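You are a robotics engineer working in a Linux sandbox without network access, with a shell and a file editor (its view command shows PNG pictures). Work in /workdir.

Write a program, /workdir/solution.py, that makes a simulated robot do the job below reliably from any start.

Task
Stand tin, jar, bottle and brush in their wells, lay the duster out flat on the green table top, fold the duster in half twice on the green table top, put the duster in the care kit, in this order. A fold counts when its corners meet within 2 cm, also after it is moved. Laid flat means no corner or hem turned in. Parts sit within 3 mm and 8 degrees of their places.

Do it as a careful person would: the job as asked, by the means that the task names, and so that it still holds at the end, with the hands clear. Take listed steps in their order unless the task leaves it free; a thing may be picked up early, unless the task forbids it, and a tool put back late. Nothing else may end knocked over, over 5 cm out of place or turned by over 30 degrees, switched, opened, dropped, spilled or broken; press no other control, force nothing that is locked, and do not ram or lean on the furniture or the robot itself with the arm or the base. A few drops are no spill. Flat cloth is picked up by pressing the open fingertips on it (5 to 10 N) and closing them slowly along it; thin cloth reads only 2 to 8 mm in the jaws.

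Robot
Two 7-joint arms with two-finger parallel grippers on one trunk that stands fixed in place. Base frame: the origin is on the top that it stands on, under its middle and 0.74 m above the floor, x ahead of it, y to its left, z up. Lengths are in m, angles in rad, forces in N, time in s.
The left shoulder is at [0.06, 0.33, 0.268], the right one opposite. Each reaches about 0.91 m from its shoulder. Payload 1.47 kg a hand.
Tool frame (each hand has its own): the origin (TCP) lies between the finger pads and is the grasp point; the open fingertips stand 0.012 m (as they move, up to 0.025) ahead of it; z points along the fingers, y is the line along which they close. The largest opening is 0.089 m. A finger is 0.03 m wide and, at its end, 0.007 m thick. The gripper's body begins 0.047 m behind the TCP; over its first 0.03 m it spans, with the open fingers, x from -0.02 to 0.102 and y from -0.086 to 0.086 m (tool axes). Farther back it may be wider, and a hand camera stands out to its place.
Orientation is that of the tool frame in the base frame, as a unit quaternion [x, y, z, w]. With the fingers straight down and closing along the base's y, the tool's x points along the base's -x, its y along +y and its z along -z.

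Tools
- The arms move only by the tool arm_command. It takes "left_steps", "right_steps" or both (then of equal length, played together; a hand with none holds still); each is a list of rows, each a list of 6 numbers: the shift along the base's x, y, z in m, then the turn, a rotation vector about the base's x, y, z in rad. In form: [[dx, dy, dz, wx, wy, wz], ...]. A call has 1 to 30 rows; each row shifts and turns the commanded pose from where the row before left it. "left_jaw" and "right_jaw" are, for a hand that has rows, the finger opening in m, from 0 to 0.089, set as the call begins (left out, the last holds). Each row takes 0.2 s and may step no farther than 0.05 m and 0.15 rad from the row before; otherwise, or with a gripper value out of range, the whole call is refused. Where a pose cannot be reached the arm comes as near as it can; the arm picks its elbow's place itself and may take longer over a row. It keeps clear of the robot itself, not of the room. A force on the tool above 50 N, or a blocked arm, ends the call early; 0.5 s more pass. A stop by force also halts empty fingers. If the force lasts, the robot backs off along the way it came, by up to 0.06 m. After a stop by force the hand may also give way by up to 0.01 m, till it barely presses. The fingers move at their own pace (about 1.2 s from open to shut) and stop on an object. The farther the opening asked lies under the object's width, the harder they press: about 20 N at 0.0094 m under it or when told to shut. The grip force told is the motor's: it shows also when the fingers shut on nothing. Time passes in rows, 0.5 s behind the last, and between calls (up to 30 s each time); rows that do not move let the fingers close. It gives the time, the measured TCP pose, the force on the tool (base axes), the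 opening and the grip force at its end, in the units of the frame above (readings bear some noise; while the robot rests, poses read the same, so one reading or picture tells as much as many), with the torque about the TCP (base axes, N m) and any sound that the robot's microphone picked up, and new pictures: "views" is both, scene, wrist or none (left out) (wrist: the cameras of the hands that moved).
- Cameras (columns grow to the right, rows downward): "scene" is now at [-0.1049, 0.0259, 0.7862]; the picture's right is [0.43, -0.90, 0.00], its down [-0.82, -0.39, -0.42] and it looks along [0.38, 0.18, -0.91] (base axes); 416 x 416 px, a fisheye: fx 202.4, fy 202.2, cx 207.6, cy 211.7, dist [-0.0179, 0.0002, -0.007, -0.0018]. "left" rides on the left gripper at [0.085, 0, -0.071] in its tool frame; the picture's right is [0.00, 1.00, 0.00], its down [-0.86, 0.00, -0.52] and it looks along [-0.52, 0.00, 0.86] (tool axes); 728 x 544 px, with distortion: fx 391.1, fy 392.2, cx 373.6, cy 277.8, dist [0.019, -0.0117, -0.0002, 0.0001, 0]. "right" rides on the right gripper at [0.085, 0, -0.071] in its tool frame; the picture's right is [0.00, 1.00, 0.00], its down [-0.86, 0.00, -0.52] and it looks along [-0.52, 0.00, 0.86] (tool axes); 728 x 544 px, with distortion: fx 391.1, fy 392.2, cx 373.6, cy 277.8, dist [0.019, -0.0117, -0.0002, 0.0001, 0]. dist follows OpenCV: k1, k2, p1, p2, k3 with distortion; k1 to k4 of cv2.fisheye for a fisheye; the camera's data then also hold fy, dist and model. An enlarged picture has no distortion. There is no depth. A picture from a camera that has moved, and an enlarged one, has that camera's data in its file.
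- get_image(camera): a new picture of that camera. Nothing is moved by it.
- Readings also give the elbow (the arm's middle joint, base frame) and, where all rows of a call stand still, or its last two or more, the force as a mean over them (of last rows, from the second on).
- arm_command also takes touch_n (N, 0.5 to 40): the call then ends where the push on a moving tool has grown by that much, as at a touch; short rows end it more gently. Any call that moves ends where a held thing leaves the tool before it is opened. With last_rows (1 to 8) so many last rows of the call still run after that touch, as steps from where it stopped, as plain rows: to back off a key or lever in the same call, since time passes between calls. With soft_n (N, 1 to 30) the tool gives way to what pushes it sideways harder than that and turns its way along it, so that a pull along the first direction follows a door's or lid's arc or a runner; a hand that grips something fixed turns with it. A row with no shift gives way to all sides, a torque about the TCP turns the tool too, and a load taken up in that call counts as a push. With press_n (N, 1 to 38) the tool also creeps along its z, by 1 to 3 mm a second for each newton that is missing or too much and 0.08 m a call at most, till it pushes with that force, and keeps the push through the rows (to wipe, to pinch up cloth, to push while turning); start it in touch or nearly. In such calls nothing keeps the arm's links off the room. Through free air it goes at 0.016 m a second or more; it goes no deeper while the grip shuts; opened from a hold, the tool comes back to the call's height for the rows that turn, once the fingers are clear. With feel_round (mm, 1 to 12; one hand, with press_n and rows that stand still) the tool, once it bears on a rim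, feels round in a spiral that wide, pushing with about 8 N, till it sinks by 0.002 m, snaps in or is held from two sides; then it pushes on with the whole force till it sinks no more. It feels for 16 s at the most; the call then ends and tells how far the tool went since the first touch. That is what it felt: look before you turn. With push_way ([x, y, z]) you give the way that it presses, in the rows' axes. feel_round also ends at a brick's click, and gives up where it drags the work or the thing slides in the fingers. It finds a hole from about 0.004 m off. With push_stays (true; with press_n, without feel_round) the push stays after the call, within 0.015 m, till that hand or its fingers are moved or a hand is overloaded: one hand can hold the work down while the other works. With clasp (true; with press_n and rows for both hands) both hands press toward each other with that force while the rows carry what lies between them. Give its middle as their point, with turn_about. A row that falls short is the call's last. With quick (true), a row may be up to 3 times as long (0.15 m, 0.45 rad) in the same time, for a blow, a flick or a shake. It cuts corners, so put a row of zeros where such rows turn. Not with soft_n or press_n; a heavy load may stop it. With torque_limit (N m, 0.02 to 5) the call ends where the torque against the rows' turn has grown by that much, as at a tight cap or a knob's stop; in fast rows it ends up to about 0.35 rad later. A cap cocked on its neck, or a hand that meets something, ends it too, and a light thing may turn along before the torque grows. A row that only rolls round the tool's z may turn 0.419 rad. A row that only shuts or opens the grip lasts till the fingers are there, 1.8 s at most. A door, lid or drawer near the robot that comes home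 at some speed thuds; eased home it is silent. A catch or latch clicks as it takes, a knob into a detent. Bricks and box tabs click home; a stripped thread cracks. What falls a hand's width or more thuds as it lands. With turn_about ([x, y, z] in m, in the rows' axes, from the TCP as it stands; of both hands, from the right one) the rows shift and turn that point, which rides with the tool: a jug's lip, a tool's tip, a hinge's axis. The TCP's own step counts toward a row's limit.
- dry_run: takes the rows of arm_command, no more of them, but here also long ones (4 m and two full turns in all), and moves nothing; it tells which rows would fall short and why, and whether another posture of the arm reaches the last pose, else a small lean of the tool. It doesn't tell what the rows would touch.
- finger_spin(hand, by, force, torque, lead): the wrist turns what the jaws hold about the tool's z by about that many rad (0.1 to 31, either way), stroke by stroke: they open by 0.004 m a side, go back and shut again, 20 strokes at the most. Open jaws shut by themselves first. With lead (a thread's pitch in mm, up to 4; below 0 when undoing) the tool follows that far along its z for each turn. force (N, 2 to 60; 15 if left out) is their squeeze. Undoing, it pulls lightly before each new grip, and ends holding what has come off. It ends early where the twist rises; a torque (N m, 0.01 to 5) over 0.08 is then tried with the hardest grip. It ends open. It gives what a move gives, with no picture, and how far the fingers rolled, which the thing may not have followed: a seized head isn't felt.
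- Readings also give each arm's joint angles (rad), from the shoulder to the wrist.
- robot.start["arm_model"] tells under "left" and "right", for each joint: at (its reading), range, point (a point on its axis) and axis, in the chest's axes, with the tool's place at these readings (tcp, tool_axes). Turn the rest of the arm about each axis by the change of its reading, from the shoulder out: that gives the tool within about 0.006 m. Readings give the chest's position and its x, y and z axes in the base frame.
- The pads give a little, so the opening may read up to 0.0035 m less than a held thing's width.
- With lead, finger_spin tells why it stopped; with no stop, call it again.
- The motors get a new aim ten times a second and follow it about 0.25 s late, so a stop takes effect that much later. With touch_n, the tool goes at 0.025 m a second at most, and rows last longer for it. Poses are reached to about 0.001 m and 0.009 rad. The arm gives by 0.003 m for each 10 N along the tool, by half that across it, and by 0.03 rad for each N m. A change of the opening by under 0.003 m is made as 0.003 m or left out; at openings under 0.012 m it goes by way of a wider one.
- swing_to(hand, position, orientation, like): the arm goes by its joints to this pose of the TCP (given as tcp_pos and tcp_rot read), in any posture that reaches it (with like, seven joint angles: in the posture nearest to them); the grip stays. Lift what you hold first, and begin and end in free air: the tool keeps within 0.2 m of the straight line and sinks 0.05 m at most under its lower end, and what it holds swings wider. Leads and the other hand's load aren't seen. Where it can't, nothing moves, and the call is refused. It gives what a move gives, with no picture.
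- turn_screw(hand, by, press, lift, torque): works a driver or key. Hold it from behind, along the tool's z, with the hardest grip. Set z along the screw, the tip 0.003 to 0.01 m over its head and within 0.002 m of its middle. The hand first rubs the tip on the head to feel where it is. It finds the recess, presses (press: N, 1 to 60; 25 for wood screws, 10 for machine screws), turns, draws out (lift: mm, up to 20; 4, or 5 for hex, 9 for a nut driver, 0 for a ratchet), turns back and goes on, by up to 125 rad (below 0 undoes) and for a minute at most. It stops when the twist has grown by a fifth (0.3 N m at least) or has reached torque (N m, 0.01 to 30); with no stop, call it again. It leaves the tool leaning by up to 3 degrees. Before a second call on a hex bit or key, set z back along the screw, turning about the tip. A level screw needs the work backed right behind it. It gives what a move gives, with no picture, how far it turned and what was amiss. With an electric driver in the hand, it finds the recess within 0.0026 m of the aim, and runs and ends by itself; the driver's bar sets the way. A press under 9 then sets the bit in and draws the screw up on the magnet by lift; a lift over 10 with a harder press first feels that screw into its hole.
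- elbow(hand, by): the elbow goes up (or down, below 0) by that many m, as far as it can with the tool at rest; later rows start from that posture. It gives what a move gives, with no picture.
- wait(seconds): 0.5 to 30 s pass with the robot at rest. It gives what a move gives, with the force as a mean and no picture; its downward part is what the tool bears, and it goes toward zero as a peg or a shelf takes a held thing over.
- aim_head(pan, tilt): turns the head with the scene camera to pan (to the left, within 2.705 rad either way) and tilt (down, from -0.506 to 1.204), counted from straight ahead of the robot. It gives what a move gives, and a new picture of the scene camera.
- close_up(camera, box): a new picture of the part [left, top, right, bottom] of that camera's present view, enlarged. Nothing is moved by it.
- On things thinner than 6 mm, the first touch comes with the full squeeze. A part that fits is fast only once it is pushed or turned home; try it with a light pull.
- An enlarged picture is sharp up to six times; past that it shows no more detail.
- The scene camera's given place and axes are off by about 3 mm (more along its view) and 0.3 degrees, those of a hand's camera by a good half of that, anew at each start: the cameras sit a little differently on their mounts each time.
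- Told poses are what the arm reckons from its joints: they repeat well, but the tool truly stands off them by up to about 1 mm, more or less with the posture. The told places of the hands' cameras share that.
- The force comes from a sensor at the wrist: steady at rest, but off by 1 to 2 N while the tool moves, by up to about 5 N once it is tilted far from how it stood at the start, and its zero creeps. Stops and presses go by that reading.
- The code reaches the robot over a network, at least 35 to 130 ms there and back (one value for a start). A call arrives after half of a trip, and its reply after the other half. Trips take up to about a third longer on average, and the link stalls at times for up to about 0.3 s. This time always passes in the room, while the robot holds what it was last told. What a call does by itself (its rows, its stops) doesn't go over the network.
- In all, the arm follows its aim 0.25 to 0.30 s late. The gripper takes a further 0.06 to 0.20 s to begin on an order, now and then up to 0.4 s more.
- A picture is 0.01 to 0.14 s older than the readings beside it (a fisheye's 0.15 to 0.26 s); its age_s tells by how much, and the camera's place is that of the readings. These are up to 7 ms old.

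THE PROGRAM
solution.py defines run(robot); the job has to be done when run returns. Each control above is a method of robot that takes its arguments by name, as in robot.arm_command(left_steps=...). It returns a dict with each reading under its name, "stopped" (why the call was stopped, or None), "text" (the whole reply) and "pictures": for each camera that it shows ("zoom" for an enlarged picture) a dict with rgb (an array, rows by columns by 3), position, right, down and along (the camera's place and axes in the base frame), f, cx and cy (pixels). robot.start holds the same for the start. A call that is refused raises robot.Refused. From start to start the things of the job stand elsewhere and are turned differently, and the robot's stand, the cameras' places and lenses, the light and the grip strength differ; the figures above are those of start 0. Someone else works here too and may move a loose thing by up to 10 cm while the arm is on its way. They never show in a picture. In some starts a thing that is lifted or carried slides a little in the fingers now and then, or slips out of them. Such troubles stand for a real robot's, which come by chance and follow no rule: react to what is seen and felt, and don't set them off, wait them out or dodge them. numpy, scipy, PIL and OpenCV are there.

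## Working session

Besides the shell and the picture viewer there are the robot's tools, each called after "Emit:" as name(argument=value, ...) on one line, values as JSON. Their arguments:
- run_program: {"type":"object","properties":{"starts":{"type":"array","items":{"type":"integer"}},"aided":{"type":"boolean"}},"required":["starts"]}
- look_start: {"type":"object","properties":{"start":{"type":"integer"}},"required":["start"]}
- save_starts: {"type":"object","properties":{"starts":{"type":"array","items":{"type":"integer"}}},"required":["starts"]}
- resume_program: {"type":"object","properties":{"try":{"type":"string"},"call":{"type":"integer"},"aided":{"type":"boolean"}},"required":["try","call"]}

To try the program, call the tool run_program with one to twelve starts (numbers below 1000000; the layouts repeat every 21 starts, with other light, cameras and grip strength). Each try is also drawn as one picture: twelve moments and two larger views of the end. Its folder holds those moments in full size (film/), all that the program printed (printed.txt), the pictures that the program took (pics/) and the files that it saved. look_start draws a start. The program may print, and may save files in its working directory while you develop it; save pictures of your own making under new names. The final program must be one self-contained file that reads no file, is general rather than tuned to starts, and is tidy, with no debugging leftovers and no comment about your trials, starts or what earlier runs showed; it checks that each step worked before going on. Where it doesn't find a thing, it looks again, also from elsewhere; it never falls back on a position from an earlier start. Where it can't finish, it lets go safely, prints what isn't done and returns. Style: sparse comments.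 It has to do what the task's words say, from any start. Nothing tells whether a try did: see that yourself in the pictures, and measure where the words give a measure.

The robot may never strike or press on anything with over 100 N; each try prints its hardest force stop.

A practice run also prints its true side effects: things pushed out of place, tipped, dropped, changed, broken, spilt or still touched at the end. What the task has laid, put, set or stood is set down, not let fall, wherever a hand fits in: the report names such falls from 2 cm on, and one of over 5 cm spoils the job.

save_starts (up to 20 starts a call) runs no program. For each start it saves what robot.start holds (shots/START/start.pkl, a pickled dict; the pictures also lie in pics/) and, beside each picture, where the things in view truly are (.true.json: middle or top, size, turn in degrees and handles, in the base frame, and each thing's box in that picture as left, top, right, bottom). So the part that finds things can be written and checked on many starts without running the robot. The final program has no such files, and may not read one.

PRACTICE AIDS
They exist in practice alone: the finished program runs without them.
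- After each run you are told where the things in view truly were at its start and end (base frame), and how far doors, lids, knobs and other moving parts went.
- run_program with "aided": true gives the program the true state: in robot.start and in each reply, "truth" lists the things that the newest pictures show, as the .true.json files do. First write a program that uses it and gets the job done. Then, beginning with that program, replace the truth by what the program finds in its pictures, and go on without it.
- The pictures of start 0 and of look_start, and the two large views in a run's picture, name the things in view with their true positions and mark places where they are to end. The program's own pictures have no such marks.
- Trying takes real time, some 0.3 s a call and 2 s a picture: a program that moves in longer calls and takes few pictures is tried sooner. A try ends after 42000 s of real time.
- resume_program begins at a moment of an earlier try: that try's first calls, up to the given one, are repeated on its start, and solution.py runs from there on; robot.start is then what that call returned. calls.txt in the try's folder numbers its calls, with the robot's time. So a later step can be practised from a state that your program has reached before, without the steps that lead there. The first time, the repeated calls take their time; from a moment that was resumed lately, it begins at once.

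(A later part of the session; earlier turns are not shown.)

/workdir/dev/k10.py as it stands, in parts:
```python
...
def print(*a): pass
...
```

```bash
cd /workdir && cat dev/harness.py dev/watch.py dev/stats.py dev/u1.py dev/tp1.py dev/sub.py dev/l.sh; ls dev
```

```text
"""Loads the program from src/ and wraps the robot to log and record."""
import glob, pickle, time, sys, os
import numpy as np, cv2
np.set_printoptions(precision=4, suppress=True, linewidth=170)
def source():
    return ''.join(open(f).read() for f in sorted(glob.glob('/workdir/src/*.py')))
def load(ns):
    src=source()
    path=os.path.abspath('prog.py') if '/runs/' in os.getcwd() else '/tmp/prog.py'
    open(path,'w').write(src)
    exec(compile(src,path,'exec'),ns)
class Spy:
    def __init__(s,robot,loud=False):
        s.loud=loud; s.robot=robot; s.Refused=robot.Refused; s.start=dict(robot.start); s.n=0; s.t0=time.time(); s.tag=''; s.truth=s.start.get('truth'); s.last=s.start; s.k=0
        if 'arm_model' not in s.start:
            s.start['arm_model']=pickle.load(open('/workdir/shots/0/start.pkl','rb'))['arm_model']
        os.makedirs('rec',exist_ok=True)
    def __getattr__(s,name):
        def f(**kw):
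            try: r=getattr(s.robot,name)(**kw)
            except s.Refused as e:
                open('trace.txt','a').write(f'   REFUSED {name} {str(e)[:300]}\n'); raise
            s.n+=1; s.last={**s.last,**r}
            if r.get('truth'): s.truth=r['truth']
            extra=[l for l in r['text'].split('\n') if not l.startswith(('clock','left_','right_','chest','head','hardest','stops so','left joints','right joints'))]
            hs=[h for h in('left','right') if h+'_steps' in kw or kw.get('hand')==h]
            opts={k:(round(v,4) if isinstance(v,float) else v) for k,v in kw.items() if k not in('left_steps','right_steps','like','position','orientation','hand','box')}
            msg=f"[{s.n} t={r.get('clock')} {time.time()-s.t0:.0f}s] {name} {opts}"
            for h in hs:
                if h+'_tcp_pos' in r: msg+=f" {h[0].upper()} n={len(kw.get(h+'_steps',[]))} p={r[h+'_tcp_pos']} F={r[h+'_contact_force']} o={r[h+'_opening']}/{r[h+'_finger_force']}"
            if extra and name not in('get_image','close_up'): msg+='\n      > '+' | '.join(extra).replace("the force on the tool changed by as much as was asked; the commanded pose now lies on the row's line, as far along as the tool got","touch")[:400]
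            for c,p in r.get('pictures',{}).items():
                s.k+=1; fn=f'rec/{s.n:03d}_{c}'
                cv2.imwrite(fn+'.png',p['rgb'][...,::-1])
                pickle.dump(({k:v for k,v in p.items() if k!='rgb'},{k:v for k,v in s.last.items() if k not in('pictures','text','arm_model')},s.tag),open(fn+'.pkl','wb'))
                for t in r.get('truth',[]):
                    if t['name']=='duster' and s.tag.startswith('cloth'): msg+=f"\n      cloth {t['own_corners']} open {t['lies_open']} top {t['top_z']} "+str({k:v for k,v in t.items() if k not in('own_corners','lies_open','top_z','name','corners','centre','box')})
            (print(msg,flush=True) if s.loud else 0); open('trace.txt','a').write(msg+'\n'+''.join(f"      q{h[0]} {r.get(h+'_joint angles')}\n" for h in hs))
            return r
        return f
    def thing(s,name):
        return next(t for t in s.truth if name in t['name'])
def rec(fn):
    p,st,tag=pickle.load(open(fn[:-4]+'.pkl','rb')); p['rgb']=np.ascontiguousarray(cv2.imread(fn[:-4]+'.png')[...,::-1]); return p,st,tag
def quiet(ns):
    def p(*a): open('trace.txt','a').write('## '+' '.join(str(x) for x in a)+'\n')
    ns['print']=p
# wraps the cloth steps to log what they saw and chose
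import pickle, os
harness.quiet(globals())
LOG=[]
def _truth(rig):
    try: return rig.robot.thing('duster')
    except Exception: return None
def _wrap():
    G=globals(); o0=G['overlook']
    def overlook(rig,*a,**k):
        o=o0(rig,*a,**k); t=_truth(rig); cam=[c for c in rig.state['pictures']][0]
        LOG.append(dict(kit=rig.kit,table=rig.table,mask=np.packbits(o.mask),grid=(o.grid[0,0],o.mask.shape),pic=f'rec/{rig.robot.n:03d}_{cam}.png',n=rig.robot.n,rim=o.rim,area=o.area,corners=[(c.point,c.inward,c.quality) for c in o.corners],truth=t,marks=[],note=''))
        print(f'look n={rig.robot.n} area {o.area/SIDE**2:.3f} sides',(sides_of(o.quad())*1000).round().astype(int),t and t['lies_open'],((o.shortfalls()*1000).round(),(o.widths().min(1)*1000).round(),(o.widths().max(1)*1000).round()) if o.area>0.9*SIDE**2 else ''); save(); return o
    G['overlook']=overlook
    p0=G['pinch']
    def pinch(rig,slides,force,*a,**k):
        if LOG: LOG[-1]['marks']+=[(h,tips(rig,h)[:2]) for h in slides]
        r=p0(rig,slides,force,*a,**k); print('pinched n=',rig.robot.n,[rig.opening(h) for h in slides]); note(' '.join(f'{h[0]}{rig.opening(h)*1000:.1f}'+'w'*(rig.state[h+'_finger_force']<12) for h in slides)); return r
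    G['pinch']=pinch
    d0=G['spread']
    def spread(rig,*a):
        ok=d0(rig,*a)
        if not ok: note('x')
        return ok
    G['spread']=spread
    t0=G['tighten']
    def tighten(rig,*a):
        s=t0(rig,*a); note(f's{s*1000:.0f}'); return s
    G['tighten']=tighten
_p=print
def print(*a):
    _p(*a)
    if a[0]=='lay': note(('F' if a[1]>0 else 'N')+('=' if a[1]==a[2] else 'f')+a[4])
    elif a[0]=='span': note('W'*bool(a[2])+'!'*(min(v[0] for v in a[3])<0.0004))
    elif isinstance(a[0],Retry): note('['+str(a[0])[4:16]+']')
def note(s):
    if LOG: LOG[-1]['note']+=' '+s; save()
def save(): pickle.dump(LOG,open('log.pkl','wb'))
_wrap()
def start(robot):
    robot=harness.Spy(robot); g=Lookout(robot); return robot,g
def resumed(robot):
    """A rig for a resumed try, with the items in their wells."""
    import json
    robot,g=start(robot); robot.tag='cloth'; i=int(os.getcwd().split('start')[-1])%21
    f=pickle.load(open(f'/workdir/shots/{i}/start.pkl','rb')); st=g.state; g.state=f; g.find_table(); g.state=st
    T=json.load(open(f'/workdir/shots/{i}/pics/000_scene.true.json')); T=T if isinstance(T,list) else T.get('things',T)
    k=[t for t in T if t['name']=='care kit' and 'centre' in t][0]; g.kit=np.r_[k['centre'][:2],np.radians(k['yaw'])]
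    for it in ITEMS: g.filled.add(it.name); g.note(it,upright(placed(it.well,g.kit),g.kit[2],WELL_FLOOR))
    return robot,g
def snap(g,*cams):
    keep=g.state.get('pictures')
    for c in cams: g.call('get_image',camera=c)
    g.state['pictures']=keep
def zoom(g,pt,half=45):
    v=g.look('scene'); u=v.project(np.array(pt)); g.call('close_up',camera='scene',box=[int(u[0]-half),int(u[1]-half),int(u[0]+half),int(u[1]+half)])
def corners(robot): return np.array(robot.thing('duster')['own_corners'])
def true_pair(o,robot,which):
    C=corners(robot)[:,:2]; k=np.argsort(C[:,0]); k=k[:2] if which=='near' else k[2:] if which=='far' else which
    return [min(o.corners,key=lambda c:norm(c.point-C[i])) for i in k]
def meet(robot):
    C=corners(robot); d=cdist(C,C)*1000
    pairs=min(([d[0,1],d[2,3]],[d[0,3],d[1,2]]),key=max)
    return f'pairs {np.round(pairs).astype(int).tolist()} all {d.max():.0f} top {robot.thing("duster")["top_z"]}'
def check(g,label,h=0.36):
    o=measure(g,h); r=cv2.minAreaRect(o.rim.astype(np.float32))[1]; m=meet(g.robot)
    print(label,'n=',g.robot.n,m,'box',np.round(np.array(r)*1000)); note(m[6:].split(' top')[0].replace(' ','')); return o
def stage(g,label,hands):
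    snap(g,'scene'); p=np.mean([tips(g,h) for h in hands],0)
    print(label,np.round(p*1000).astype(int).tolist(),str(np.round((corners(g.robot)-at(p,0))*1000).astype(int).tolist()).replace(' ',''),(sides_of(corners(g.robot))*1000).round(),[round(float(g.aims[h][1][2,0]),2) for h in hands])
def stepwise():
    def hang_and_lay(rig,errands,outline,way,force,reach):
        if not errands or not get_ready(rig,errands): return False
        stage(rig,'over',HANDS); take_up(rig,errands,force,tries=2); stage(rig,'pinch',HANDS); S=stops_of(errands)
        play(rig,*S[3:-5],step=0.02); stage(rig,'hang',HANDS)
        play(rig,*S[-5:-1],step=0.02)
        rig.cloth=np.mean([tips(rig,h)[:2] for h in HANDS],0)[None]-0.055*way; tip_over(rig,way,reach); return True
    globals()['hang_and_lay']=hang_and_lay
def rel(g,label,pic=False,half=40):
    p=np.mean([tips(g,h) for h in HANDS],0)
    if pic: zoom(g,p*[1,1,0.5]+[-0.02,0,0],half)
    else: snap(g,'scene')
    print(label,np.round(p*1000).astype(int).tolist(),str(np.round((corners(g.robot)-at(p,0))*1000).astype(int).tolist()).replace(' ',''))
def both(g,d,step=0.02,**k):
    play(g,{h:(g.aims[h][0]+d,g.aims[h][1]) for h in HANDS},step=step,**k)
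def wzoom(g,hand,pt,half=0.03):
    v=g.look(hand); u=v.project(np.array(pt)); h=half*v.focal[0]/norm(pt-v.eye)
    g.call('close_up',camera=hand,box=[int(max(0,u[0]-h)),int(max(0,u[1]-h)),int(min(727,u[0]+h)),int(min(543,u[1]+h))])
def cs(g,label):
    snap(g,'scene'); C=corners(g.robot); print(label,str(np.round(C*1000).astype(int).tolist()).replace(' ',''),(sides_of(C)*1000).round())
def pair_stops(g,way,path):
    """rigid pair from where it is: (centre xy, z, roll)"""
    mid=np.mean([tips(g,h) for h in HANDS],0); base=g.__dict__.setdefault('base',None) or {h:(g.aims[h][0]-mid,g.aims[h][1]) for h in HANDS}; g.base=base
    S=[]
    for xy,z,roll in path:
        T=turned(at(roll*perp(way),0.0)); S.append({h:(at(np.array(xy),z)+T@base[h][0],T@base[h][1]) for h in HANDS})
    return S
def withdraw(g,jaw=0.02):
    g.glide({h:[(g.aims[h][0]-d*g.aims[h][1][:,2]+z*UP,g.aims[h][1]) for d,z in ((0,0),(0,0),(0.01,0),(0.02,0),(0.035,0),(0.06,0.01),(0.08,0.03))] for h in HANDS},{h:jaw for h in HANDS})
def wipe_in(g,y,roll=0.55,top=0.17):
    X=g.table[1]; way=np.array([-1.,0]); g.base=None
    S=pair_stops(g,way,[((X+0.015,y),top,roll),((X+0.01,y),0.06,roll),((X-0.05,y),0.03,roll),((X-0.17,y),0.016,roll),((X-0.19,y),0.012,roll)])
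    play(g,*S[:2],step=0.02); rel(g,'beyond'); play(g,*S[2:],step=0.02); rel(g,'landed'); withdraw(g); g.cloth=np.array([[X-0.13,y]])
def mm(v): return str(np.round(np.array(v)*1000).astype(int).tolist()).replace(' ','')
def rep(g,label,way=None):
    C=corners(g.robot); D3=cdist(C,C)*1000; D2=cdist(C[:,:2],C[:,:2])*1000
    if D2.max()>150:
        pr=min(([(0,1),(2,3)],[(0,3),(1,2)]),key=lambda p:max(D2[a] for a in p)); s=' '.join(f'{a}{b}:{D2[a,b]:.0f}/{D3[a,b]:.0f}{mm(C[a]-C[b])}' for a,b in pr)
    else: s=f'{D2.max():.0f}/{D3.max():.0f} {mm(C-C.mean(0)*[1,1,0])}'
    print(label,s,'top',g.robot.thing('duster')['top_z']); note(label+' '+s.split(' [')[0][:30]); return C
def seen(g,label,h=0.33):
    o=measure(g,h); rep(g,label+mm(o.size())); return o
import sys; sys.path.insert(0,'/workdir/dev')
import harness,traceback,time; harness.load(globals()); exec(open('/workdir/dev/watch.py').read())
LIMIT=4200
def run(robot):
    robot,g=start(robot); g.find_table(); t0=time.time(); say=lambda *a:(print(*a),_bp(*a)); import builtins; _bp=lambda *a:None
    def stage(label):
        LOG[-1]['stage']=label; save()
    f0=is_folded
    def folded(o,size,play):
        label='strip' if size[1]>0.2 else 'tray' if box(TRAY_HALF,TRAY)(local(o.centre,g.kit)) else 'packet'
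        C=corners(robot); d=cdist(C,C); err=min(max(d[0,1],d[2,3]),max(d[0,3],d[1,2])) if label=='strip' else d.max()
        print('CHECK',label,'n=',robot.n,meet(robot),'excess',((o.size()-size)*1000).round(),'fill',round(o.area/np.prod(size),2),f0(o,size,play))
        LOG[-1].update(stage=label,size=size,err=err); note(f'{label} {err*1000:.0f}')
        return err<0.03 and label!='tray'
    globals()['is_folded']=folded
    l0=flatten
    def flat(rig,anew=False):
        if time.time()-t0>LIMIT: raise GiveUp('time')
        o=l0(rig,anew); stage('flat'); print('FLAT n=',robot.n,(sides_of(corners(robot))*1000).round(),round(time.time()-t0)); return o
    globals()['flatten']=flat
    o0=overlook
    def look(rig,*a):
        if time.time()-t0>LIMIT+900: raise GiveUp('time')
        return o0(rig,*a)
    globals()['overlook']=look
    h0=hang_and_lay
    def hang(rig,errands,outline,way,force,reach):
        reach=reach*(rig.chance.random()<0.5); ok=h0(rig,errands,outline,way,force,reach)
        if ok: print('SLING',way.round(2),reach,robot.n); LOG[-1].update(way=way,reach=reach); save()
        return ok
    globals()['hang_and_lay']=hang
    try:
        try:
            for item in ITEMS: stand(g,item)
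        except GiveUp as e: print('GIVEUP',e)
        print('items done n=',robot.n); robot.tag='cloth'; g.berth=0.008
        g.park('right'); g.calibrate('left',np.array([min(g.kit[0],0.4),max(g.kit[1]+0.06,-0.1)]))
        put_away(g)
    except GiveUp as e: print('GIVEUP',e)
    except Exception: print('CRASH',traceback.format_exc()[-600:].replace('\n',' '))
import sys; sys.path.insert(0,'/workdir/dev')
import harness,traceback,time; harness.load(globals()); exec(open('/workdir/dev/watch.py').read())
class S:
    def confirm(s,v): return np.zeros(3)
def tell(g,item,label):
    t=[t for t in g.robot.truth if item.name in t['name'] and 'centre' in t]; print(label,item.name,'n',g.robot.n,t and (t[0]['centre'],t[0].get('tilt')))
def topple(g,item,P,qu):
    for roll in (0,np.pi,1.57,-1.57)[:4 if item.round else 2]:
        Q=compose(P,upright([0,0],roll)); Q=Q[0],Q[1]@turned([-0.001,0,0])
        for held,pose,grasp in turning_grasps(item,Q,qu):
            if abs(grasp[1][:,1]@pose[1][:,0])>0.99 and turn_up(g,held,'right',pose,grasp,S()): return True
def run(robot):
    robot,g=start(robot); g.find_table(); n=int(os.getcwd().split('start')[-1]); item=ITEMS[n%4]; mode=n//4%3
    try:
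        g.survey([item]); g.calibrate('right',placed(INSERT/2,g.kit)); g.survey([item])
        if mode<2:
            print('toppled',topple(g,item,g.poses[item.name],1))
            if mode==1:
                s=Search(g,item,[g.outlook(*o) for o in OUTLOOKS[:4]]); g.note(item,s.pose); print('toppled',topple(g,item,s.pose,2))
        else:
            hand,pitch,grip=pick(g,item); spot=placed([0.03,0.09*np.sign(local(np.zeros(2),g.kit)[1])],g.kit); tool=inverse(grip)
            carry(g,item,hand,grip,[compose(upright(spot,y-angle_of(perp(tool[1][:2,1])),0.031),tool) for y in (0.3,0,-0.5)])
            g.set_jaws({hand:0.089}); g.shift(hand,0.09*UP)
        g.outlook(*OUTLOOKS[0]); tell(g,item,'before')
        stand(g,item); tell(g,item,'after')
    except GiveUp as e: print('GIVEUP',e)
    except Exception: print('CRASH',traceback.format_exc()[-900:].replace('\n',' '))
import sys,glob,re,time,pickle; sys.path.insert(0,'/workdir/dev')
import harness,cv2,numpy as np
harness.load(globals())
class Fake:
    def __init__(s,st): s.start=st
def rig_for(i):
    g=Lookout(Fake(pickle.load(open(f'/workdir/shots/{i%21}/start.pkl','rb')))); g.find_table(); return g
def views_of(g,fs):
    V=[]
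    for f in fs:
        p,st,_=harness.rec(f); g.state.update(st); cam=f.split('_')[-1][:-4]; V.append(g.view({'pictures':{cam:p}},cam)); V[-1].raw=p['rgb']; V[-1].truth=st.get('truth',[])
    return V
def overlay(v,item,pose,label=''):
    c=pose[0]+pose[1]@item.middle; u=v.project(c); h=max(10,int(0.06*391/norm(v.eye-c)))
    if not(0<u[0]<727 and 0<u[1]<543): return np.zeros((200,200,3),np.uint8)
    im=cv2.resize(cv2.getRectSubPix(v.raw[...,::-1].copy(),(2*h,2*h),tuple(map(float,u))),(200,200),interpolation=cv2.INTER_CUBIC)
    for col,P,A in item.skin:
        W=P@pose[1].T+pose[0]; s=(A@pose[1].T)@(v.eye-c)>0
        for q in (v.project(W[s])-u)*100/h+100: cv2.circle(im,tuple(q.round().astype(int).tolist()),1,{'paper':(0,0,255),'black':(255,0,255),'yellow':(0,0,255),'band':(0,255,255)}.get(col,(255,0,0)),-1)
    cv2.putText(im,label,(2,14),0,0.45,(255,255,255),1); return im
if __name__=='__main__':
  rows=[]
  for d,name,n in (('060_start1','brush',114),('061_start8','tin',28),('090_start112','tin',21),('090_start118','bottle',89),('095_start126','tin',24),('061_start8','jar',28),('090_start112','bottle',21),('090_start112','brush',21)):
    g=rig_for(int(d.split('start')[1])); fs=[f for f in sorted(glob.glob(f'/workdir/runs/{d}/rec/*.png')) if int(f.split('/')[-1][:3])>=n][:7]
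    V=views_of(g,fs); item=[i for i in ITEMS if i.name==name][0]; [g.extend_table(v) for v in V]; g.fit_kit(V[0]); print(g.table)
    for it in ITEMS:
        if it is not item:
            pose=g.find(V[0],it,g.table_grid(0.002))
            if pose: g.note(it,pose)
    t0=time.time(); pose,cov=Search(g,item,V).pose,0; t=[t for v in V for t in v.truth if name in t['name'] and 'centre' in t][0]
    print(d,name,'cover',round(cov*1e6),'err',((pose[0]+pose[1]@item.middle-t['centre'])*1000).round(),'tilt',round(np.degrees(np.arccos(pose[1][2,2]))),t.get('tilt'),round(time.time()-t0,1),'s')
    rows.append(np.hstack([overlay(v,item,pose,d) for v in V]))
  cv2.imwrite('/workdir/viz/m.png',np.vstack(rows))
def sub(f,a,b):
    f=f if f.startswith('/') else '/workdir/'+f
    s=open(f).read(); assert s.count(a)==1,(f,a,s.count(a)); open(f,'w').write(s.replace(a,b))
def between(f,a,b,new):
    f='/workdir/'+f; s=open(f).read(); i=s.index(a); k=s.index(b,i) if b else len(s); open(f,'w').write(s[:i]+new+s[k:])
grep -hE '^## .|^      > [^s]' /workdir/runs/$1*/trace.txt | cut -c4-${2:-200}
__pycache__
back.py
body.py
bundle.py
c1.py
c2.py
c3.py
colours.py
cshow.py
ctx.sh
drift.py
edgecol.py
exp.py
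fake.py
feas.py
find1.py
fit1.py
flatfit.py
fold.py
full.py
geo.py
harness.py
j1.py
k10.py
k4.py
k5.py
k6.py
k7.py
k8.py
k9.py
kin.py
kitmeas.py
l.sh
lay.py
lib.py
lshow.py
mirror.py
mont.py
nf.py
nf2.py
notes.sh
old
old_flatten.txt
old_fold.txt
old_hands.txt
old_sling.txt
oshow.py
pin.py
seat1.py
smoke.py
stats.py
sub.py
sum.py
t1.py
tip.py
tp1.py
tr.sh
u1.py
watch.py
wp.py
ws.py
y1.py
y2.py
y3.py
zs.py
zz.py
```

```bash
cd /workdir && grep -nE '^## ' runs/123_start9/trace.txt | head -30; ls runs/123_start9/rec | grep png | head -60 | tr '\n' ' '; cat dev/bundle.py dev/sum.py dev/back.py; sed -n 1,60p dev/smoke.py
```

```text
15:## mount [-0.1  0.2 -2.8 -1.5 -1.9 -1.1] 3 1.3383467336181876
32:## took jar right -0.33 -0.15 0.063
42:## before jar n 24 ([0.406, -0.184, 0.026], 90)
93:## err search [345. 181.  54.] [-0.17 -0.18 -0.97]
101:## err confirm [-2.  -1.5  1.3] [742.5678]
114:## the jar is not between the fingers
169:## err search [341. 163.  33.] [-0.13  0.99 -0.09]
179:## err confirm [-0.1  0.8 -0. ] [-117.4673]
180:## the jar has moved
233:## err search [343. 168.  32.] [-0.25  0.93 -0.26]
241:## err confirm [ 3.1 -1.3  0.4] [1017.0599]
254:## the jar is not between the fingers
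307:## err search [345. 199.  40.] [-0.63  0.49 -0.61]
447:## err confirm [-4.1  2.9  0.4] [691.2861]
460:## the jar is not between the fingers
467:## an arm was blocked
475:## an arm was blocked
527:## err search [340. 196.  27.] [-0.56  0.81 -0.17]
567:## err confirm [ 1.2 -1.  -0.9] [330.8397]
580:## the jar is not between the fingers
633:## err search [327. 204.  23.] [-0.64  0.77 -0.07]
665:## err confirm [-0.8  8.6  0.7] [849.1927]
666:## the jar has moved
715:## err search [328. 206.  20.] [-0.66  0.75 -0.  ]
718:## no way to stand the jar up
769:## err search [333. 202.  23.] [-0.69  0.72 -0.06]
772:## no way to stand the jar up
823:## err search [328. 203.  24.] [-0.65  0.75 -0.11]
826:## no way to stand the jar up
877:## err search [327. 205.  21.] [-0.64  0.77 -0.02]
003_right.png 005_right.png 007_right.png 009_right.png 011_right.png 014_right.png 017_right.png 019_right.png 024_right.png 026_right.png 028_right.png 030_right.png 032_right.png 035_left.png 038_right.png 040_right.png 042_right.png 044_right.png 046_right.png 048_right.png 051_left.png 054_right.png 056_right.png 060_right.png 070_right.png 072_right.png 074_right.png 076_right.png 079_left.png 082_right.png 084_right.png 086_right.png 088_right.png 090_right.png 092_right.png 095_left.png 098_right.png 100_right.png 105_right.png 108_right.png 110_right.png 112_right.png 114_right.png 117_left.png 120_right.png 122_right.png 124_right.png 126_right.png 128_right.png 130_right.png 133_left.png 136_right.png 138_right.png 142_left.png 151_right.png 153_right.png 155_right.png 157_right.png 160_left.png 163_right.png import sys; sys.path.insert(0,'/workdir/dev')
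from fit1 import *
import scipy.sparse as sp
G=dict(tin_ring=0.0205,tin_z=0.0283,jar_disc=0.01717,jar_z=0.0423,lid_r=0.0205,lid_z=0.03,foot_r=0.02,foot_z=0.001,
  b_r=0.0171,b_low=0.0163,b_high=0.0499,b_neck=0.0683,b_cap=0.0093,b_sh=0.057,br_l=0.0375,br_w=0.017,br_low=0.0183,br_z=0.0358,br_tl=0.0375,br_tw=0.017,
  ou=0.1525,ov=0.102,oz=0.029,fu=0.1525,fv=0.102)
def tin(eye): return [Edge(*ring(G['tin_ring'],G['tin_z']),"label","stroke")]
def jar(eye):
    d,o=ring(G['jar_disc'],G['jar_z']); l,_=ring(G['lid_r'],G['lid_z']); f,_=ring(G['foot_r'],G['foot_z'])
    return [Edge(d,-o,"yellow","not yellow"),Edge(l,-UP,"amber","not amber",facing(l,o,eye,0.5),True),Edge(f,UP,"amber","not amber",facing(f,o,eye,0.5),True)]
def bottle(eye):
    neck,out=ring(G['b_cap'],G['b_neck'],40); edges=[Edge(neck,-UP,"white","black",facing(neck,out,eye))]
    for z,way in((G['b_low'],-UP),(G['b_high'],UP)):
        points,out=ring(G['b_r'],z); edges.append(Edge(points,way,"white","band",facing(points,out,eye,0.4)))
    for side in(-1,1):
        out=at(heading(angle_of(eye)+side*np.arccos(0.0093/max(norm(eye[:2]),0.01))),0.0)
        edges.append(Edge(G['b_cap']*out+np.linspace(0.07,0.08,6)[:,None]*UP,out,"not black","black"))
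    return edges
def brush(eye):
    top,out=rounded_box((G['br_tl'],G['br_tw']),0.0084,G['br_z'],0.00207); low,o2=rounded_box((G['br_l'],G['br_w']),0.0084,G['br_low'],0.00207)
    return [Edge(top,-out,"tan","any",~facing(top,out,eye,-0.05),True),Edge(low,UP-o2,"tan","not wood",facing(low,o2,eye,0.05))]
def kit(eye,filled):
    top,out=rounded_box((G['ou'],G['ov']),0.02,G['oz'],0.0041); low,o2=rounded_box((G['fu'],G['fv']),0.02,0.0,0.0041)
    return kit_edges(eye,filled)+[Edge(top,-out,"leather","table",(np.abs(out).max(1)>.999)&~facing(top,out,eye,-0.03),True),Edge(low,UP,"leather","table",(np.abs(o2).max(1)>.999)&facing(low,o2,eye,0.03),True)]
keys=list(G); G0=dict(G); idx={}; prior=[]
def var(name,sig):
    if name not in idx: idx[name]=len(prior); prior.extend(sig)
    return idx[name]
for k in keys: var(k,[0.003])
obs=[]
for d in sorted(glob.glob('runs/012*'))+sorted(glob.glob('runs/008*'))[:6]:
    for f in sorted(glob.glob(d+'/rec/*_right.png'))[:45]:
        v0,st,tag=view_of(f)
        if st['right_tcp_pos'][2]>0.3: continue
        tr={t['name'].split()[-1]:t for t in st['truth'] if 'centre' in t}
        filled=[it.name for it in ITEMS if it.name in tr and abs(tr[it.name]['foot_top_z'][0]-0.012)<0.002]
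        for name,model in dict(tin=tin,jar=jar,bottle=bottle,brush=brush,kit=lambda e,fl=filled:kit(e,fl)).items():
            if name not in tr: continue
            t=tr[name]
            if t['foot_top_z'][0]>0.0005 or norm(v0.eye-t['centre'])>(0.35 if name=='kit' else 0.22) or (name=='bottle' and norm(v0.eye[:2]-t['centre'][:2])<0.3*v0.eye[2]): continue
            v=v0.behind([s_ for it in ITEMS if it.name in tr and it.name!=name for s_ in it.spheres(*truepose(tr[it.name]))]); v.e0,v.a0=v.eye.copy(),v.axes.copy()
            blk=[s_ for it in ITEMS if it.name in tr and it.name!=name for s_ in it.spheres(*truepose(tr[it.name]))]
            p0,R0=truepose(t); p,R,share,n=fit_edges(v,model,p0,R0,[.01,.01,.004,.003,.003,.1],(14,14,6,3))
            if n<(100 if name=='kit' else 25) or share<0.5 or norm(p-p0)>0.009: continue
            v.rgb=v.tones=v.maps=v.clear=v.grey=v.red=None
            obs.append(dict(blk=blk,v=v,name=name,model=model,p0=p0,R0=R0,f=f,m=var(('m',d),[.002]*3+[.003]*3),w=var(('w',f),[.00025]*3+[.0005]*3),t=var(('t',f if name!='kit' else d,name,tuple(t['centre'])),[.0004,.0004,.006]),fit=(p,R)))
prior=np.array(prior); X=np.zeros(len(prior)); print(len(obs),len(X))
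def setup(o,X):
    v=o['v']; m=X[o['m']:o['m']+6]; w=X[o['w']:o['w']+6]; t=X[o['t']:o['t']+3]
    v.eye=v.e0+v.a0@m[:3]+w[:3]; v.axes=turned(w[3:])@v.a0@turned(m[3:])
    return o['p0']+[t[0],t[1],0],turned(t[2]*UP)@o['R0']
for it,reach in enumerate((7,6,4,3,3)):
    rows=[];rhs=[];stat={}
    for o in obs:
        v=o['v']; model=o['model']
        if it==0: v.eye,v.axes=v.e0,v.a0
        ps,Rs=o['fit'] if it==0 else setup(o,X)
        eye=(v.eye-ps)@Rs; es=model(eye); allp=np.vstack([e.points for e in es]); grp=np.concatenate([[i]*len(e.points) for i,e in enumerate(es)])
        vv=view_of(o['f'])[0].behind(o['blk']); vv.eye,vv.axes=v.eye,v.axes
        P,N,T,ok=(np.concatenate(x) for x in zip(*[e.seek(vv,ps,Rs,reach) for e in es if len(e.points)]))
        if ok.sum()<8: continue
        sel=cdist(P[ok],allp).argmin(1); N,T=N[ok],T[ok]; ga=grp[cdist(P,allp).argmin(1)]
        def res(X,pts=allp):
            p,R=setup(o,X); return ((v.project(pts[sel]@R.T+p)-T)*N).sum(1)
        r=res(X); w=1/np.sqrt(1+(r/(20 if it==0 else reach/4))**2)/1.0; cols=[];J=[]
        for j in [*range(o['m'],o['m']+6),*range(o['w'],o['w']+6),*range(o['t'],o['t']+3)]:
            Y=X.copy(); Y[j]+=1e-6; cols.append(j); J.append((res(Y)-r)/1e-6)
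        for k in keys:
            if (o['name']=='kit')!=(k in('ou','ov','oz','fu','fv')): continue
            G[k]+=1e-8; pts=np.vstack([e.points for e in model(eye)]); G[k]-=1e-8
            if pts.shape==allp.shape and np.abs(pts-allp).max()>1e-10: cols.append(idx[k]); J.append((res(X,pts)-r)/1e-8)
        J=np.array(J).T*w[:,None]
        rows.append(sp.csr_matrix((J.ravel(),np.tile(cols,len(r)),np.arange(len(r)+1)*len(cols)),shape=(len(r),len(X)))); rhs.append(r*w)
        for g_ in np.unique(grp[sel]): stat.setdefault((o['name'],int(g_-len(es))),[]).append((np.median(r[grp[sel]==g_]),np.median(abs(r[grp[sel]==g_])),ok[ga==g_].mean()))
    A=sp.vstack(rows); b=np.concatenate(rhs); H=(A.T@A).toarray()+np.diag(prior**-2.)
    X-=np.linalg.solve(H,A.T@b+X/prior**2)
    for k in keys: G[k]=G0[k]+X[idx[k]]
print({k:np.mean(v,0).round(2).tolist() for k,v in sorted(stat.items())})
C=np.sqrt(np.diag(np.linalg.inv(H)))
print(', '.join(f"{k}={G[k]*1000:.2f}({C[idx[k]]*1000:.2f})" for k in keys))
import sys,glob,pickle,numpy as np,re
SIDE=0.289
for d in sorted(glob.glob(f'/workdir/runs/{sys.argv[1]}_start*'),key=lambda d:int(d.split('start')[-1])):
    try: L=pickle.load(open(d+'/log.pkl','rb'))
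    except Exception: L=[]
    T=open(d+'/trace.txt').read()
    s=' '.join(f"{e['area']/SIDE**2*100:.0f}"+(e['note'].replace('  ',' ') if len(sys.argv)>2 else ''.join(re.findall(r' ([NF])=',e['note'])))+('*' if e.get('stage')=='flat' else '') for e in L)
    print(d.split('start')[-1],s,'|',' '.join(re.findall(r'## ((?:GIVEUP|CRASH).{0,60})',T)),set(re.findall(r'(\w+ \w+ leant on something, up to \d+)',T)) or '')
exec(open('/workdir/dev/smoke.py').read().split("if __name__")[0])
import re
g=rig_for(9)
def rear(h,q):
    s=g.body(h,np.array(q))[5:ARM_BEADS]; k=(s[:,0]-s[:,3]).argmin(); return round(s[k,0]-s[k,3],3),s[k,1:3].round(2)
print(rear('right',[-0.257, -1.285, 0.51, 2.616, 0.506, 1.159, -0.005]))
W={}
for d in sorted(glob.glob('/workdir/runs/09[05]_*')+glob.glob('/workdir/runs/123_*')+glob.glob('/workdir/runs/06[01]_*')):
    T=open(d+'/trace.txt').read(); i=int(d.split('start')[-1])%21
    for h,q in re.findall(r'      q([lr]) (\[.*?\])',T):
        q=eval(q)
        if q[1]<-0.5 or abs(q[0])>1.5:
            r=rear({'l':'left','r':'right'}[h],q)
            if r[0]<W.get((i,h),(0,))[0]: W[i,h]=r
for i in range(21): print(i,W.get((i,'r')),W.get((i,'l')))
for o in OUTLOOKS: print(o[1],[rear(o[0],q)[0] for q in g.postures(o[0],np.array(o[1]),o[2],0.089,NOBODY)])
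print([ (t['name'],t.get('centre',t.get('top')),t.get('size')) for t in things(9)])
import sys; sys.path.insert(0,'/workdir/dev')
import harness,pickle,glob,time,os,collections,numpy as np
src=open('/workdir/dev/fake.py').read().replace('from fit1 import *','')
harness.load(globals()); exec(src)
def outline_of(e):
    if 'mask' in e:
        o,shape=e['grid']; G=np.stack(np.meshgrid(*[np.arange(n)*CELL for n in shape],indexing='ij'),-1)+o
        return Outline(G,np.unpackbits(e['mask'])[:shape[0]*shape[1]].reshape(shape).astype(bool))
    G=plan_grid(e['rim'].mean(0),0.3,CELL); m=np.zeros(G.shape[:2],np.uint8)
    cv2.fillPoly(m,[((e['rim']-G[0,0])/CELL).round().astype(np.int32)[:,::-1]],1); return Outline(G,m>0)
def square(c,yaw,half=SIDE/2+0.002):
    G=plan_grid(c,0.25,CELL); return Outline(G,box(half)(local(G,np.r_[c,yaw])))
class Kin2(Kin):
    def out(s):
        r=super().out()
        for h in HANDS: r.update({h+'_opening':max(s.o[h],0.0015),h+'_finger_force':20,h+'_contact_force':[0,0,0]})
        return r
def kin2(i):
    g0=rig_for(i); g=Lookout(Kin2(i)); g.table,g.kit,g.things=g0.table,g0.kit,g0.things; g.berth=0.008; g.look=lambda cam:None; return g
def logs(pat): return [(int(d.split('start')[-1])%21,e) for d in sorted(glob.glob('/workdir/runs/'+pat)) if glob.glob(d+'/log.pkl') for e in pickle.load(open(d+'/log.pkl','rb'))]
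def terms(g,hand,q,opening,partner):
    arm=g.arms[hand]; upper,lower,tool=arm.spheres(q,opening); moving=np.vstack([upper[5:],lower,tool]); things=list(g.things.values())
    T=dict(wall=g.table[3]-0.005-(moving[:,1]+moving[:,3]).max(),trunk=gap(moving,TRUNK)-0.015,utrunk=gap(upper[5:],TRUNK)-0.032,partner=gap(moving,partner)-0.01,
      tool_arm=gap(tool,partner[:ARM_BEADS])-0.035,arm_tool=gap(moving[:-len(tool)],partner[ARM_BEADS:])-0.035,self=gap(np.vstack([lower[3:],tool]),upper[:9])-0.01,
      slack=(arm.slack(q)-0.04)/10,far=g.table[1]+0.18-(tool[:,0]+tool[:,3]).max(),things=gap(tool,np.vstack(things))-0.004 if things else 1,
      ground=(tool[:,2]-tool[:,3]*0.9-g.ground(tool)).min()+0.002,low=(lower[:,2]-lower[:,3]-g.ground(lower)).min()-0.025)
    k=min(T,key=T.get); return k,round(float(T[k]),3)
def why(g,stops,q=None,opening=0.01,start=None):
    q=dict(q or {h:g.joints(h) for h in HANDS}); paths=together(start or {h:g.aims[h] for h in stops[0]},*stops); worst=(1,)
    for n,poses in enumerate(zip(*paths.values())):
        for h,pose in zip(paths,poses):
            q[h]=g.arms[h].advance(q[h],*pose)
            if q[h] is None: return ('unreachable',h,n,pose[0].round(3),worst)
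        for h in paths:
            k,v=terms(g,h,q[h],opening,g.body(other(h),q[other(h)],opening)); worst=min(worst,(v,k,h,n,tuple(paths[h][n][0].round(3).tolist()),q[h].round(1).tolist() if k=='slack' else ''))
    return worst
def hem(o,n): return sorted(o.corners,key=lambda c:-c.point@np.array(n))[:2]
def why1(g,e):
    out=[]; arm=g.arms[e.hand]
    for q in g.postures(e.hand,*e.poses[0],e.jaw,NOBODY):
        sw=arm.swivel(q); res='ok'
        for k in range(1,len(e.poses)):
            for pose in line(e.poses[k-1],e.poses[k]):
                q=arm.advance(q,*pose)
                if q is None: res=f'unreach@{k}'; break
                n,v=terms(g,e.hand,q,e.jaw if k<3 else 0.01,NOBODY)
                if v<0: res=f'{n}@{k}'+(str(np.argmin(np.minimum(q-arm.limits[:,0],arm.limits[:,1]-q))) if n=='slack' else ''); break
                if e.hand=='left' and not(abs(q[1])>0.25 and q[3]<2.84+0.4*np.clip(abs(q[1])-0.3,0,0.3)): res=f'q@{k}{q[[0,1,3]].round(1)}'; break
            if res!='ok': break
        out.append(f'{sw:.1f}:{res}')
    return ' '.join(out[:3])
def rect(c,yaw,half):
    G=plan_grid(c,0.25,CELL); return Outline(G,box(half)(local(G,np.r_[c,yaw])))
if __name__=='__main__':
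    L=iter([e for i,e in logs('049_start4')][:8]+[logs('058_start4')[1][1]])
    def overlook(rig,*a):
        o=outline_of(next(L)); print('look',round(o.area/SIDE**2,2),(o.shortfalls()*1000).round()); return o
    t=time.time()
    try: flatten(kin2(4))
    except StopIteration: print('end')
```

```bash
cd /workdir && python dev/back.py 2>&1 | cut -c1-700
```

```text
(np.float64(-0.247), array([-0.32,  0.44]))
0 (np.float64(-0.227), array([-0.37,  0.46])) (np.float64(-0.258), array([0.22, 0.38]))
1 (np.float64(-0.226), array([-0.36,  0.47])) (np.float64(-0.268), array([0.28, 0.39]))
2 (np.float64(-0.242), array([-0.31,  0.42])) (np.float64(-0.243), array([0.29, 0.44]))
3 (np.float64(-0.245), array([-0.27,  0.4 ])) (np.float64(-0.266), array([0.29, 0.4 ]))
4 (np.float64(-0.232), array([-0.51,  0.34])) (np.float64(-0.253), array([0.23, 0.4 ]))
5 (np.float64(-0.221), array([-0.43,  0.45])) (np.float64(-0.26), array([0.36, 0.39]))
6 None None
7 (np.float64(-0.231), array([-0.36,  0.44])) (np.float64(-0.262), array([0.26, 0.4 ]))
8 (np.float64(-0.226), array([-0.35,  0.47])) (np.float64(-0.27), array([0.35, 0.4 ]))
9 (np.float64(-0.248), array([-0.32,  0.44])) (np.float64(-0.262), array([0.25, 0.39]))
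10 (np.float64(-0.234), array([-0.34,  0.44])) (np.float64(-0.223), array([0.29, 0.45]))
11 (np.float64(-0.227), array([-0.38,  0.46])) (np.float64(-0.242), array([0.22, 0.41]))
12 (np.float64(-0.227), array([-0.36,  0.47])) (np.float64(-0.268), array([0.3, 0.4]))
13 (np.float64(-0.226), array([-0.37,  0.46])) (np.float64(-0.253), array([0.27, 0.42]))
14 None None
15 None None
16 None None
17 (np.float64(-0.227), array([-0.39,  0.46])) (np.float64(-0.267), array([0.26, 0.38]))
18 None None
19 (np.float64(-0.227), array([-0.38,  0.46])) (np.float64(-0.276), array([0.24, 0.34]))
20 None None
[0.33, -0.2, 0.42] [np.float64(-0.092), np.float64(-0.1), np.float64(-0.117), np.float64(-0.095), np.float64(-0.124)]
[0.33, -0.2, 0.36] [np.float64(-0.161), np.float64(-0.118), np.float64(-0.203), np.float64(-0.104), np.float64(-0.232)]
[0.27, -0.06, 0.33] [np.float64(-0.096), np.float64(-0.087), np.float64(-0.112), np.float64(-0.077), np.float64(-0.157)]
[0.3, -0.36, 0.3] [np.float64(-0.156), np.float64(-0.147), np.float64(-0.155), np.float64(-0.132), np.float64(-0.136)]
[0.36, 0.2, 0.38] [np.float64(-0.128), np.float64(-0.133), np.float64(-0.122), np.float64(-0.113)]
[0.45, -0.2, 0.3] [np.float64(-0.043), np.float64(-0.092), np.float64(-0.05), np.float64(-0.094), np.float64(-0.056)]
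[0.4, -0.25, 0.3] [np.float64(-0.069), np.float64(-0.096), np.float64(-0.089), np.float64(-0.086), np.float64(-0.1)]
[('care kit', [0.459, -0.22, 0.015], [0.305, 0.204, 0.03]), ('horsehair brush', [0.244, -0.139, 0.018], [0.034, 0.075, 0.036]), ('balm tin', [0.231, -0.262, 0.014], [0.052, 0.052, 0.028]), ('lotion bottle', [0.12, -0.235, 0.042], [0.034, 0.034, 0.084]), ('duster', [0.337, 0.186, 0.02], None), ('green table top', [0.25, 0.012, 0.0], [0.68, 0.925]), ('care kit', [0.463, -0.17, 0.005], [0.186, 0.186])]
```

```bash
cd /workdir && sed -n 458,480p runs/123_start9/trace.txt | cut -c1-330; cat dev/k7.py; cat dev/fake.py
```

```text
[257 t=546.4 553s] arm_command {} R n=2 p=[0.3268, 0.2054, 0.1347] F=[0.0, 1.1, 0.1] o=0.0552/0.0
      qr [0.176, 0.51, 0.906, 2.094, 0.335, 0.309, -1.606]
## the jar is not between the fingers
[258 t=550.9 556s] arm_command {} R n=19 p=[0.33, -0.2001, 0.4216] F=[0.4, 0.4, 0.3] o=0.0552/0.0
      qr [-0.405, -0.712, 0.492, 1.995, 0.321, 1.74, 0.045]
[259 t=None 557s] get_image {'camera': 'right'}
[260 t=554.4 560s] arm_command {} R n=5 p=[0.3326, -0.2012, 0.3588] F=[0.5, 0.5, 0.2] o=0.0552/0.1
      > the right upper arm leant on something, up to 55 N | stopped in row 5 (right hand): the arm was blocked (upper arm on something outside); the commanded pose is now the measured one
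      qr [-0.257, -1.285, 0.51, 2.616, 0.506, 1.159, -0.005]
## an arm was blocked
[261 t=556.2 561s] arm_command {} R n=5 p=[0.3301, -0.2007, 0.4199] F=[0.3, 0.2, 0.0] o=0.0552/0.0
      > the right upper arm leant on something, up to 9 N
      qr [-0.394, -0.712, 0.489, 2.002, 0.314, 1.733, 0.058]
[262 t=None 562s] get_image {'camera': 'right'}
[263 t=559.4 565s] arm_command {} R n=5 p=[0.3299, -0.2005, 0.3592] F=[0.5, 0.3, 0.1] o=0.0552/0.0
      > the right upper arm leant on something, up to 16 N | stopped in row 5 (right hand): the arm was blocked (upper arm on something outside); the commanded pose is now the measured one
      qr [-0.244, -1.288, 0.508, 2.616, 0.494, 1.164, 0.01]
## an arm was blocked
[264 t=561.1 566s] arm_command {} R n=5 p=[0.3294, -0.2001, 0.4212] F=[0.1, 0.2, 0.5] o=0.0552/0.0
      > the right upper arm leant on something, up to 10 N
      qr [-0.38, -0.712, 0.483, 2.002, 0.311, 1.731, 0.066]
[265 t=None 567s] get_image {'camera': 'right'}
[266 t=564.0 570s] arm_command {} R n=5 p=[0.3307, -0.2001, 0.3602] F=[0.7, 0.4, 0.2] o=0.0552/0.0
exec(open('/workdir/dev/smoke.py').read().split("if __name__")[0])
side=0.289
def check_unmoved(*a): pass
def press(*a,**k): pass
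for i in map(int,sys.argv[1:]):
    t=time.time(); g=kin2(i); g.edges=[0.5485 if i in (1,8,17,19) else 0.5985]; half=[0,0]
    _slide=globals().setdefault('slide0',slide)
    def slide(rig,a,ya,b,yb):
        global cur
        ok=_slide(rig,a,ya,b,yb); c=placed(local(cur[:2],np.r_[a,ya]),np.r_[b,yb]); cur=np.r_[c,cur[2]+(yb-ya)*0.965]; return ok
    def overlook(rig,*a):
        view_from_above(rig,np.clip(cur[:2],[0.3,-0.32],[0.5,0.25]),a[0]); return rect(cur[:2],cur[2],np.array(half))
    try:
        cur=np.array([0.4,lane(g),0.05]); half=[side/2,side/2]; fold(g,Piece(g,overlook(g,0.4),0.0),side,True); print(i,'F1',end=' ')
        cur=np.r_[g.cloth[0],0]; half=[side/4,side/2]; fold(g,Piece(g,overlook(g,0.4),-np.pi/2),side,False); print('F2',end=' ')
        cur=np.r_[g.cloth[0],0]; half=[side/4,side/4]; pack(g,Piece(g,overlook(g,0.32),-np.pi/2),side); print('packed',end=' ')
    except Retry as e: print(i,e,end=' ')
    print(''.join(g.robot.log).count('m'),''.join(g.robot.log).count('S'),round(time.time()-t),flush=True)
import sys; sys.path.insert(0,'/workdir/dev')
from fit1 import *
import json
class Fake:
    Refused=ValueError
    def __init__(s,i=0): s.start=pickle.load(open(f'/workdir/shots/{i}/start.pkl','rb'))
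def things(i):
    T=json.load(open(f'/workdir/shots/{i}/pics/000_scene.true.json')); return T if isinstance(T,list) else T.get('things',T)
def rig_for(i,cls=None):
    g=(cls or Lookout)(Fake(i)); g.find_table()
    k=[t for t in things(i) if t['name']=='care kit' and 'centre' in t][0]
    g.kit=np.r_[k['centre'][:2],np.radians(k['yaw'])]
    for it in ITEMS: g.filled.add(it.name); g.note(it,upright(placed(it.well,g.kit),g.kit[2],WELL_FLOOR))
    return g
class Kin(Fake):
    """Plays the moves on the kinematic model."""
    def __init__(s,i):
        super().__init__(i); c=np.array(s.start['chest position']); s.A={h:Arm(s.start['arm_model'][h],c) for h in HANDS}
        s.q={h:np.array(s.start[h+'_joint angles']) for h in HANDS}; s.o={h:0.089 for h in HANDS}; s.log=[]; s.start.update(s.out())
    def out(s):
        r=dict(text='',stopped=None,clock=1.0)
        for h in HANDS:
            p,R=s.A[h].fk(s.q[h])[:2]; r.update({h+'_tcp_pos':p,h+'_tcp_rot':Rotation.from_matrix(R).as_quat(),h+'_joint angles':s.q[h],h+'_opening':s.o[h]})
        return r
    def arm_command(s,**k):
        for h in HANDS:
            p,R=s.A[h].fk(s.q[h])[:2]; s.o[h]=k.get(h+'_jaw',s.o[h])
            for r in k.get(h+'_steps',[]):
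                p=p+r[:3]; R=turned(r[3:])@R; q=s.A[h].converge(s.q[h],p,R); s.q[h]=s.q[h] if q is None else q
        s.log.append('m'); return s.out()
    def swing_to(s,hand,like,**k): s.q[hand]=np.array(like); s.log.append('S'); return s.out()
    def elbow(s,hand,by):
        a=s.A[hand]; q=s.q[hand]; p,R,P,_=a.fk(q); w=a.swivel(q)
        c=[a.converge(q,p,R,w+d,20) for d in np.linspace(-0.4,0.4,17) if (w+d)*w>=0]
        s.q[hand]=min((v for v in c if v is not None),key=lambda v:abs(a.fk(v)[2][3,2]-P[3,2]-by)); s.log.append('e'); return s.out()
def kin_for(i):
    g0=rig_for(i); g=Lookout(Kin(i)); g.table,g.kit,g.things=g0.table,g0.kit,g0.things; g.berth=0.008; g.look=lambda cam:None; return g
```

```bash
cd /workdir && ls runs/123_start9/film runs/ | tail -40; python - <<'E'
import cv2,glob,numpy as np
fs=sorted(glob.glob('/workdir/runs/123_*/film/*'))
print(len(fs),fs[:16])
print(cv2.imread(fs[0]).shape)
E
```

```text
108_start130
109_start130
110_start130
111_start130
112_start130
113_start130
114_start130
115_start130
116_start130
117_start130
118_start130
119_start130
120_start130
121_start130
122_start129
123_start0
123_start1
123_start10
123_start11
123_start2
123_start3
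123_start4
123_start5
123_start7
123_start8
123_start9

runs/123_start9/film:
00_0s.png
01_39s.png
02_79s.png
03_127s.png
04_190s.png
05_271s.png
06_380s.png
07_524s.png
08_727s.png
09_853s.png
10_1002s.png
11_1179s.png
132 ['/workdir/runs/123_start0/film/00_0s.png', '/workdir/runs/123_start0/film/01_10s.png', '/workdir/runs/123_start0/film/02_10s.png', '/workdir/runs/123_start0/film/03_15s.png', '/workdir/runs/123_start0/film/04_15s.png', '/workdir/runs/123_start0/film/05_23s.png', '/workdir/runs/123_start0/film/06_23s.png', '/workdir/runs/123_start0/film/07_31s.png', '/workdir/runs/123_start0/film/08_31s.png', '/workdir/runs/123_start0/film/09_37s.png', '/workdir/runs/123_start0/film/10_37s.png', '/workdir/runs/123_start0/film/11_39s.png', '/workdir/runs/123_start1/film/00_0s.png', '/workdir/runs/123_start1/film/01_6s.png', '/workdir/runs/123_start1/film/02_11s.png', '/workdir/runs/123_start1/film/03_25s.png']
(400, 640, 3)
```

```bash
cd /workdir && python - <<'E'
import cv2,glob,numpy as np
ims=[]
for i in (0,1,2,3,4,5,7,8,9):
    im=cv2.imread(f'/workdir/runs/123_start{i}/film/00_0s.png'); cv2.putText(im,str(i),(5,390),0,1,(0,0,255),2); ims.append(cv2.resize(im,(512,320)))
cv2.imwrite('viz/m.png',np.vstack([np.hstack(ims[k:k+3]) for k in (0,3,6)]))
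E
```

```text
(no output)
```

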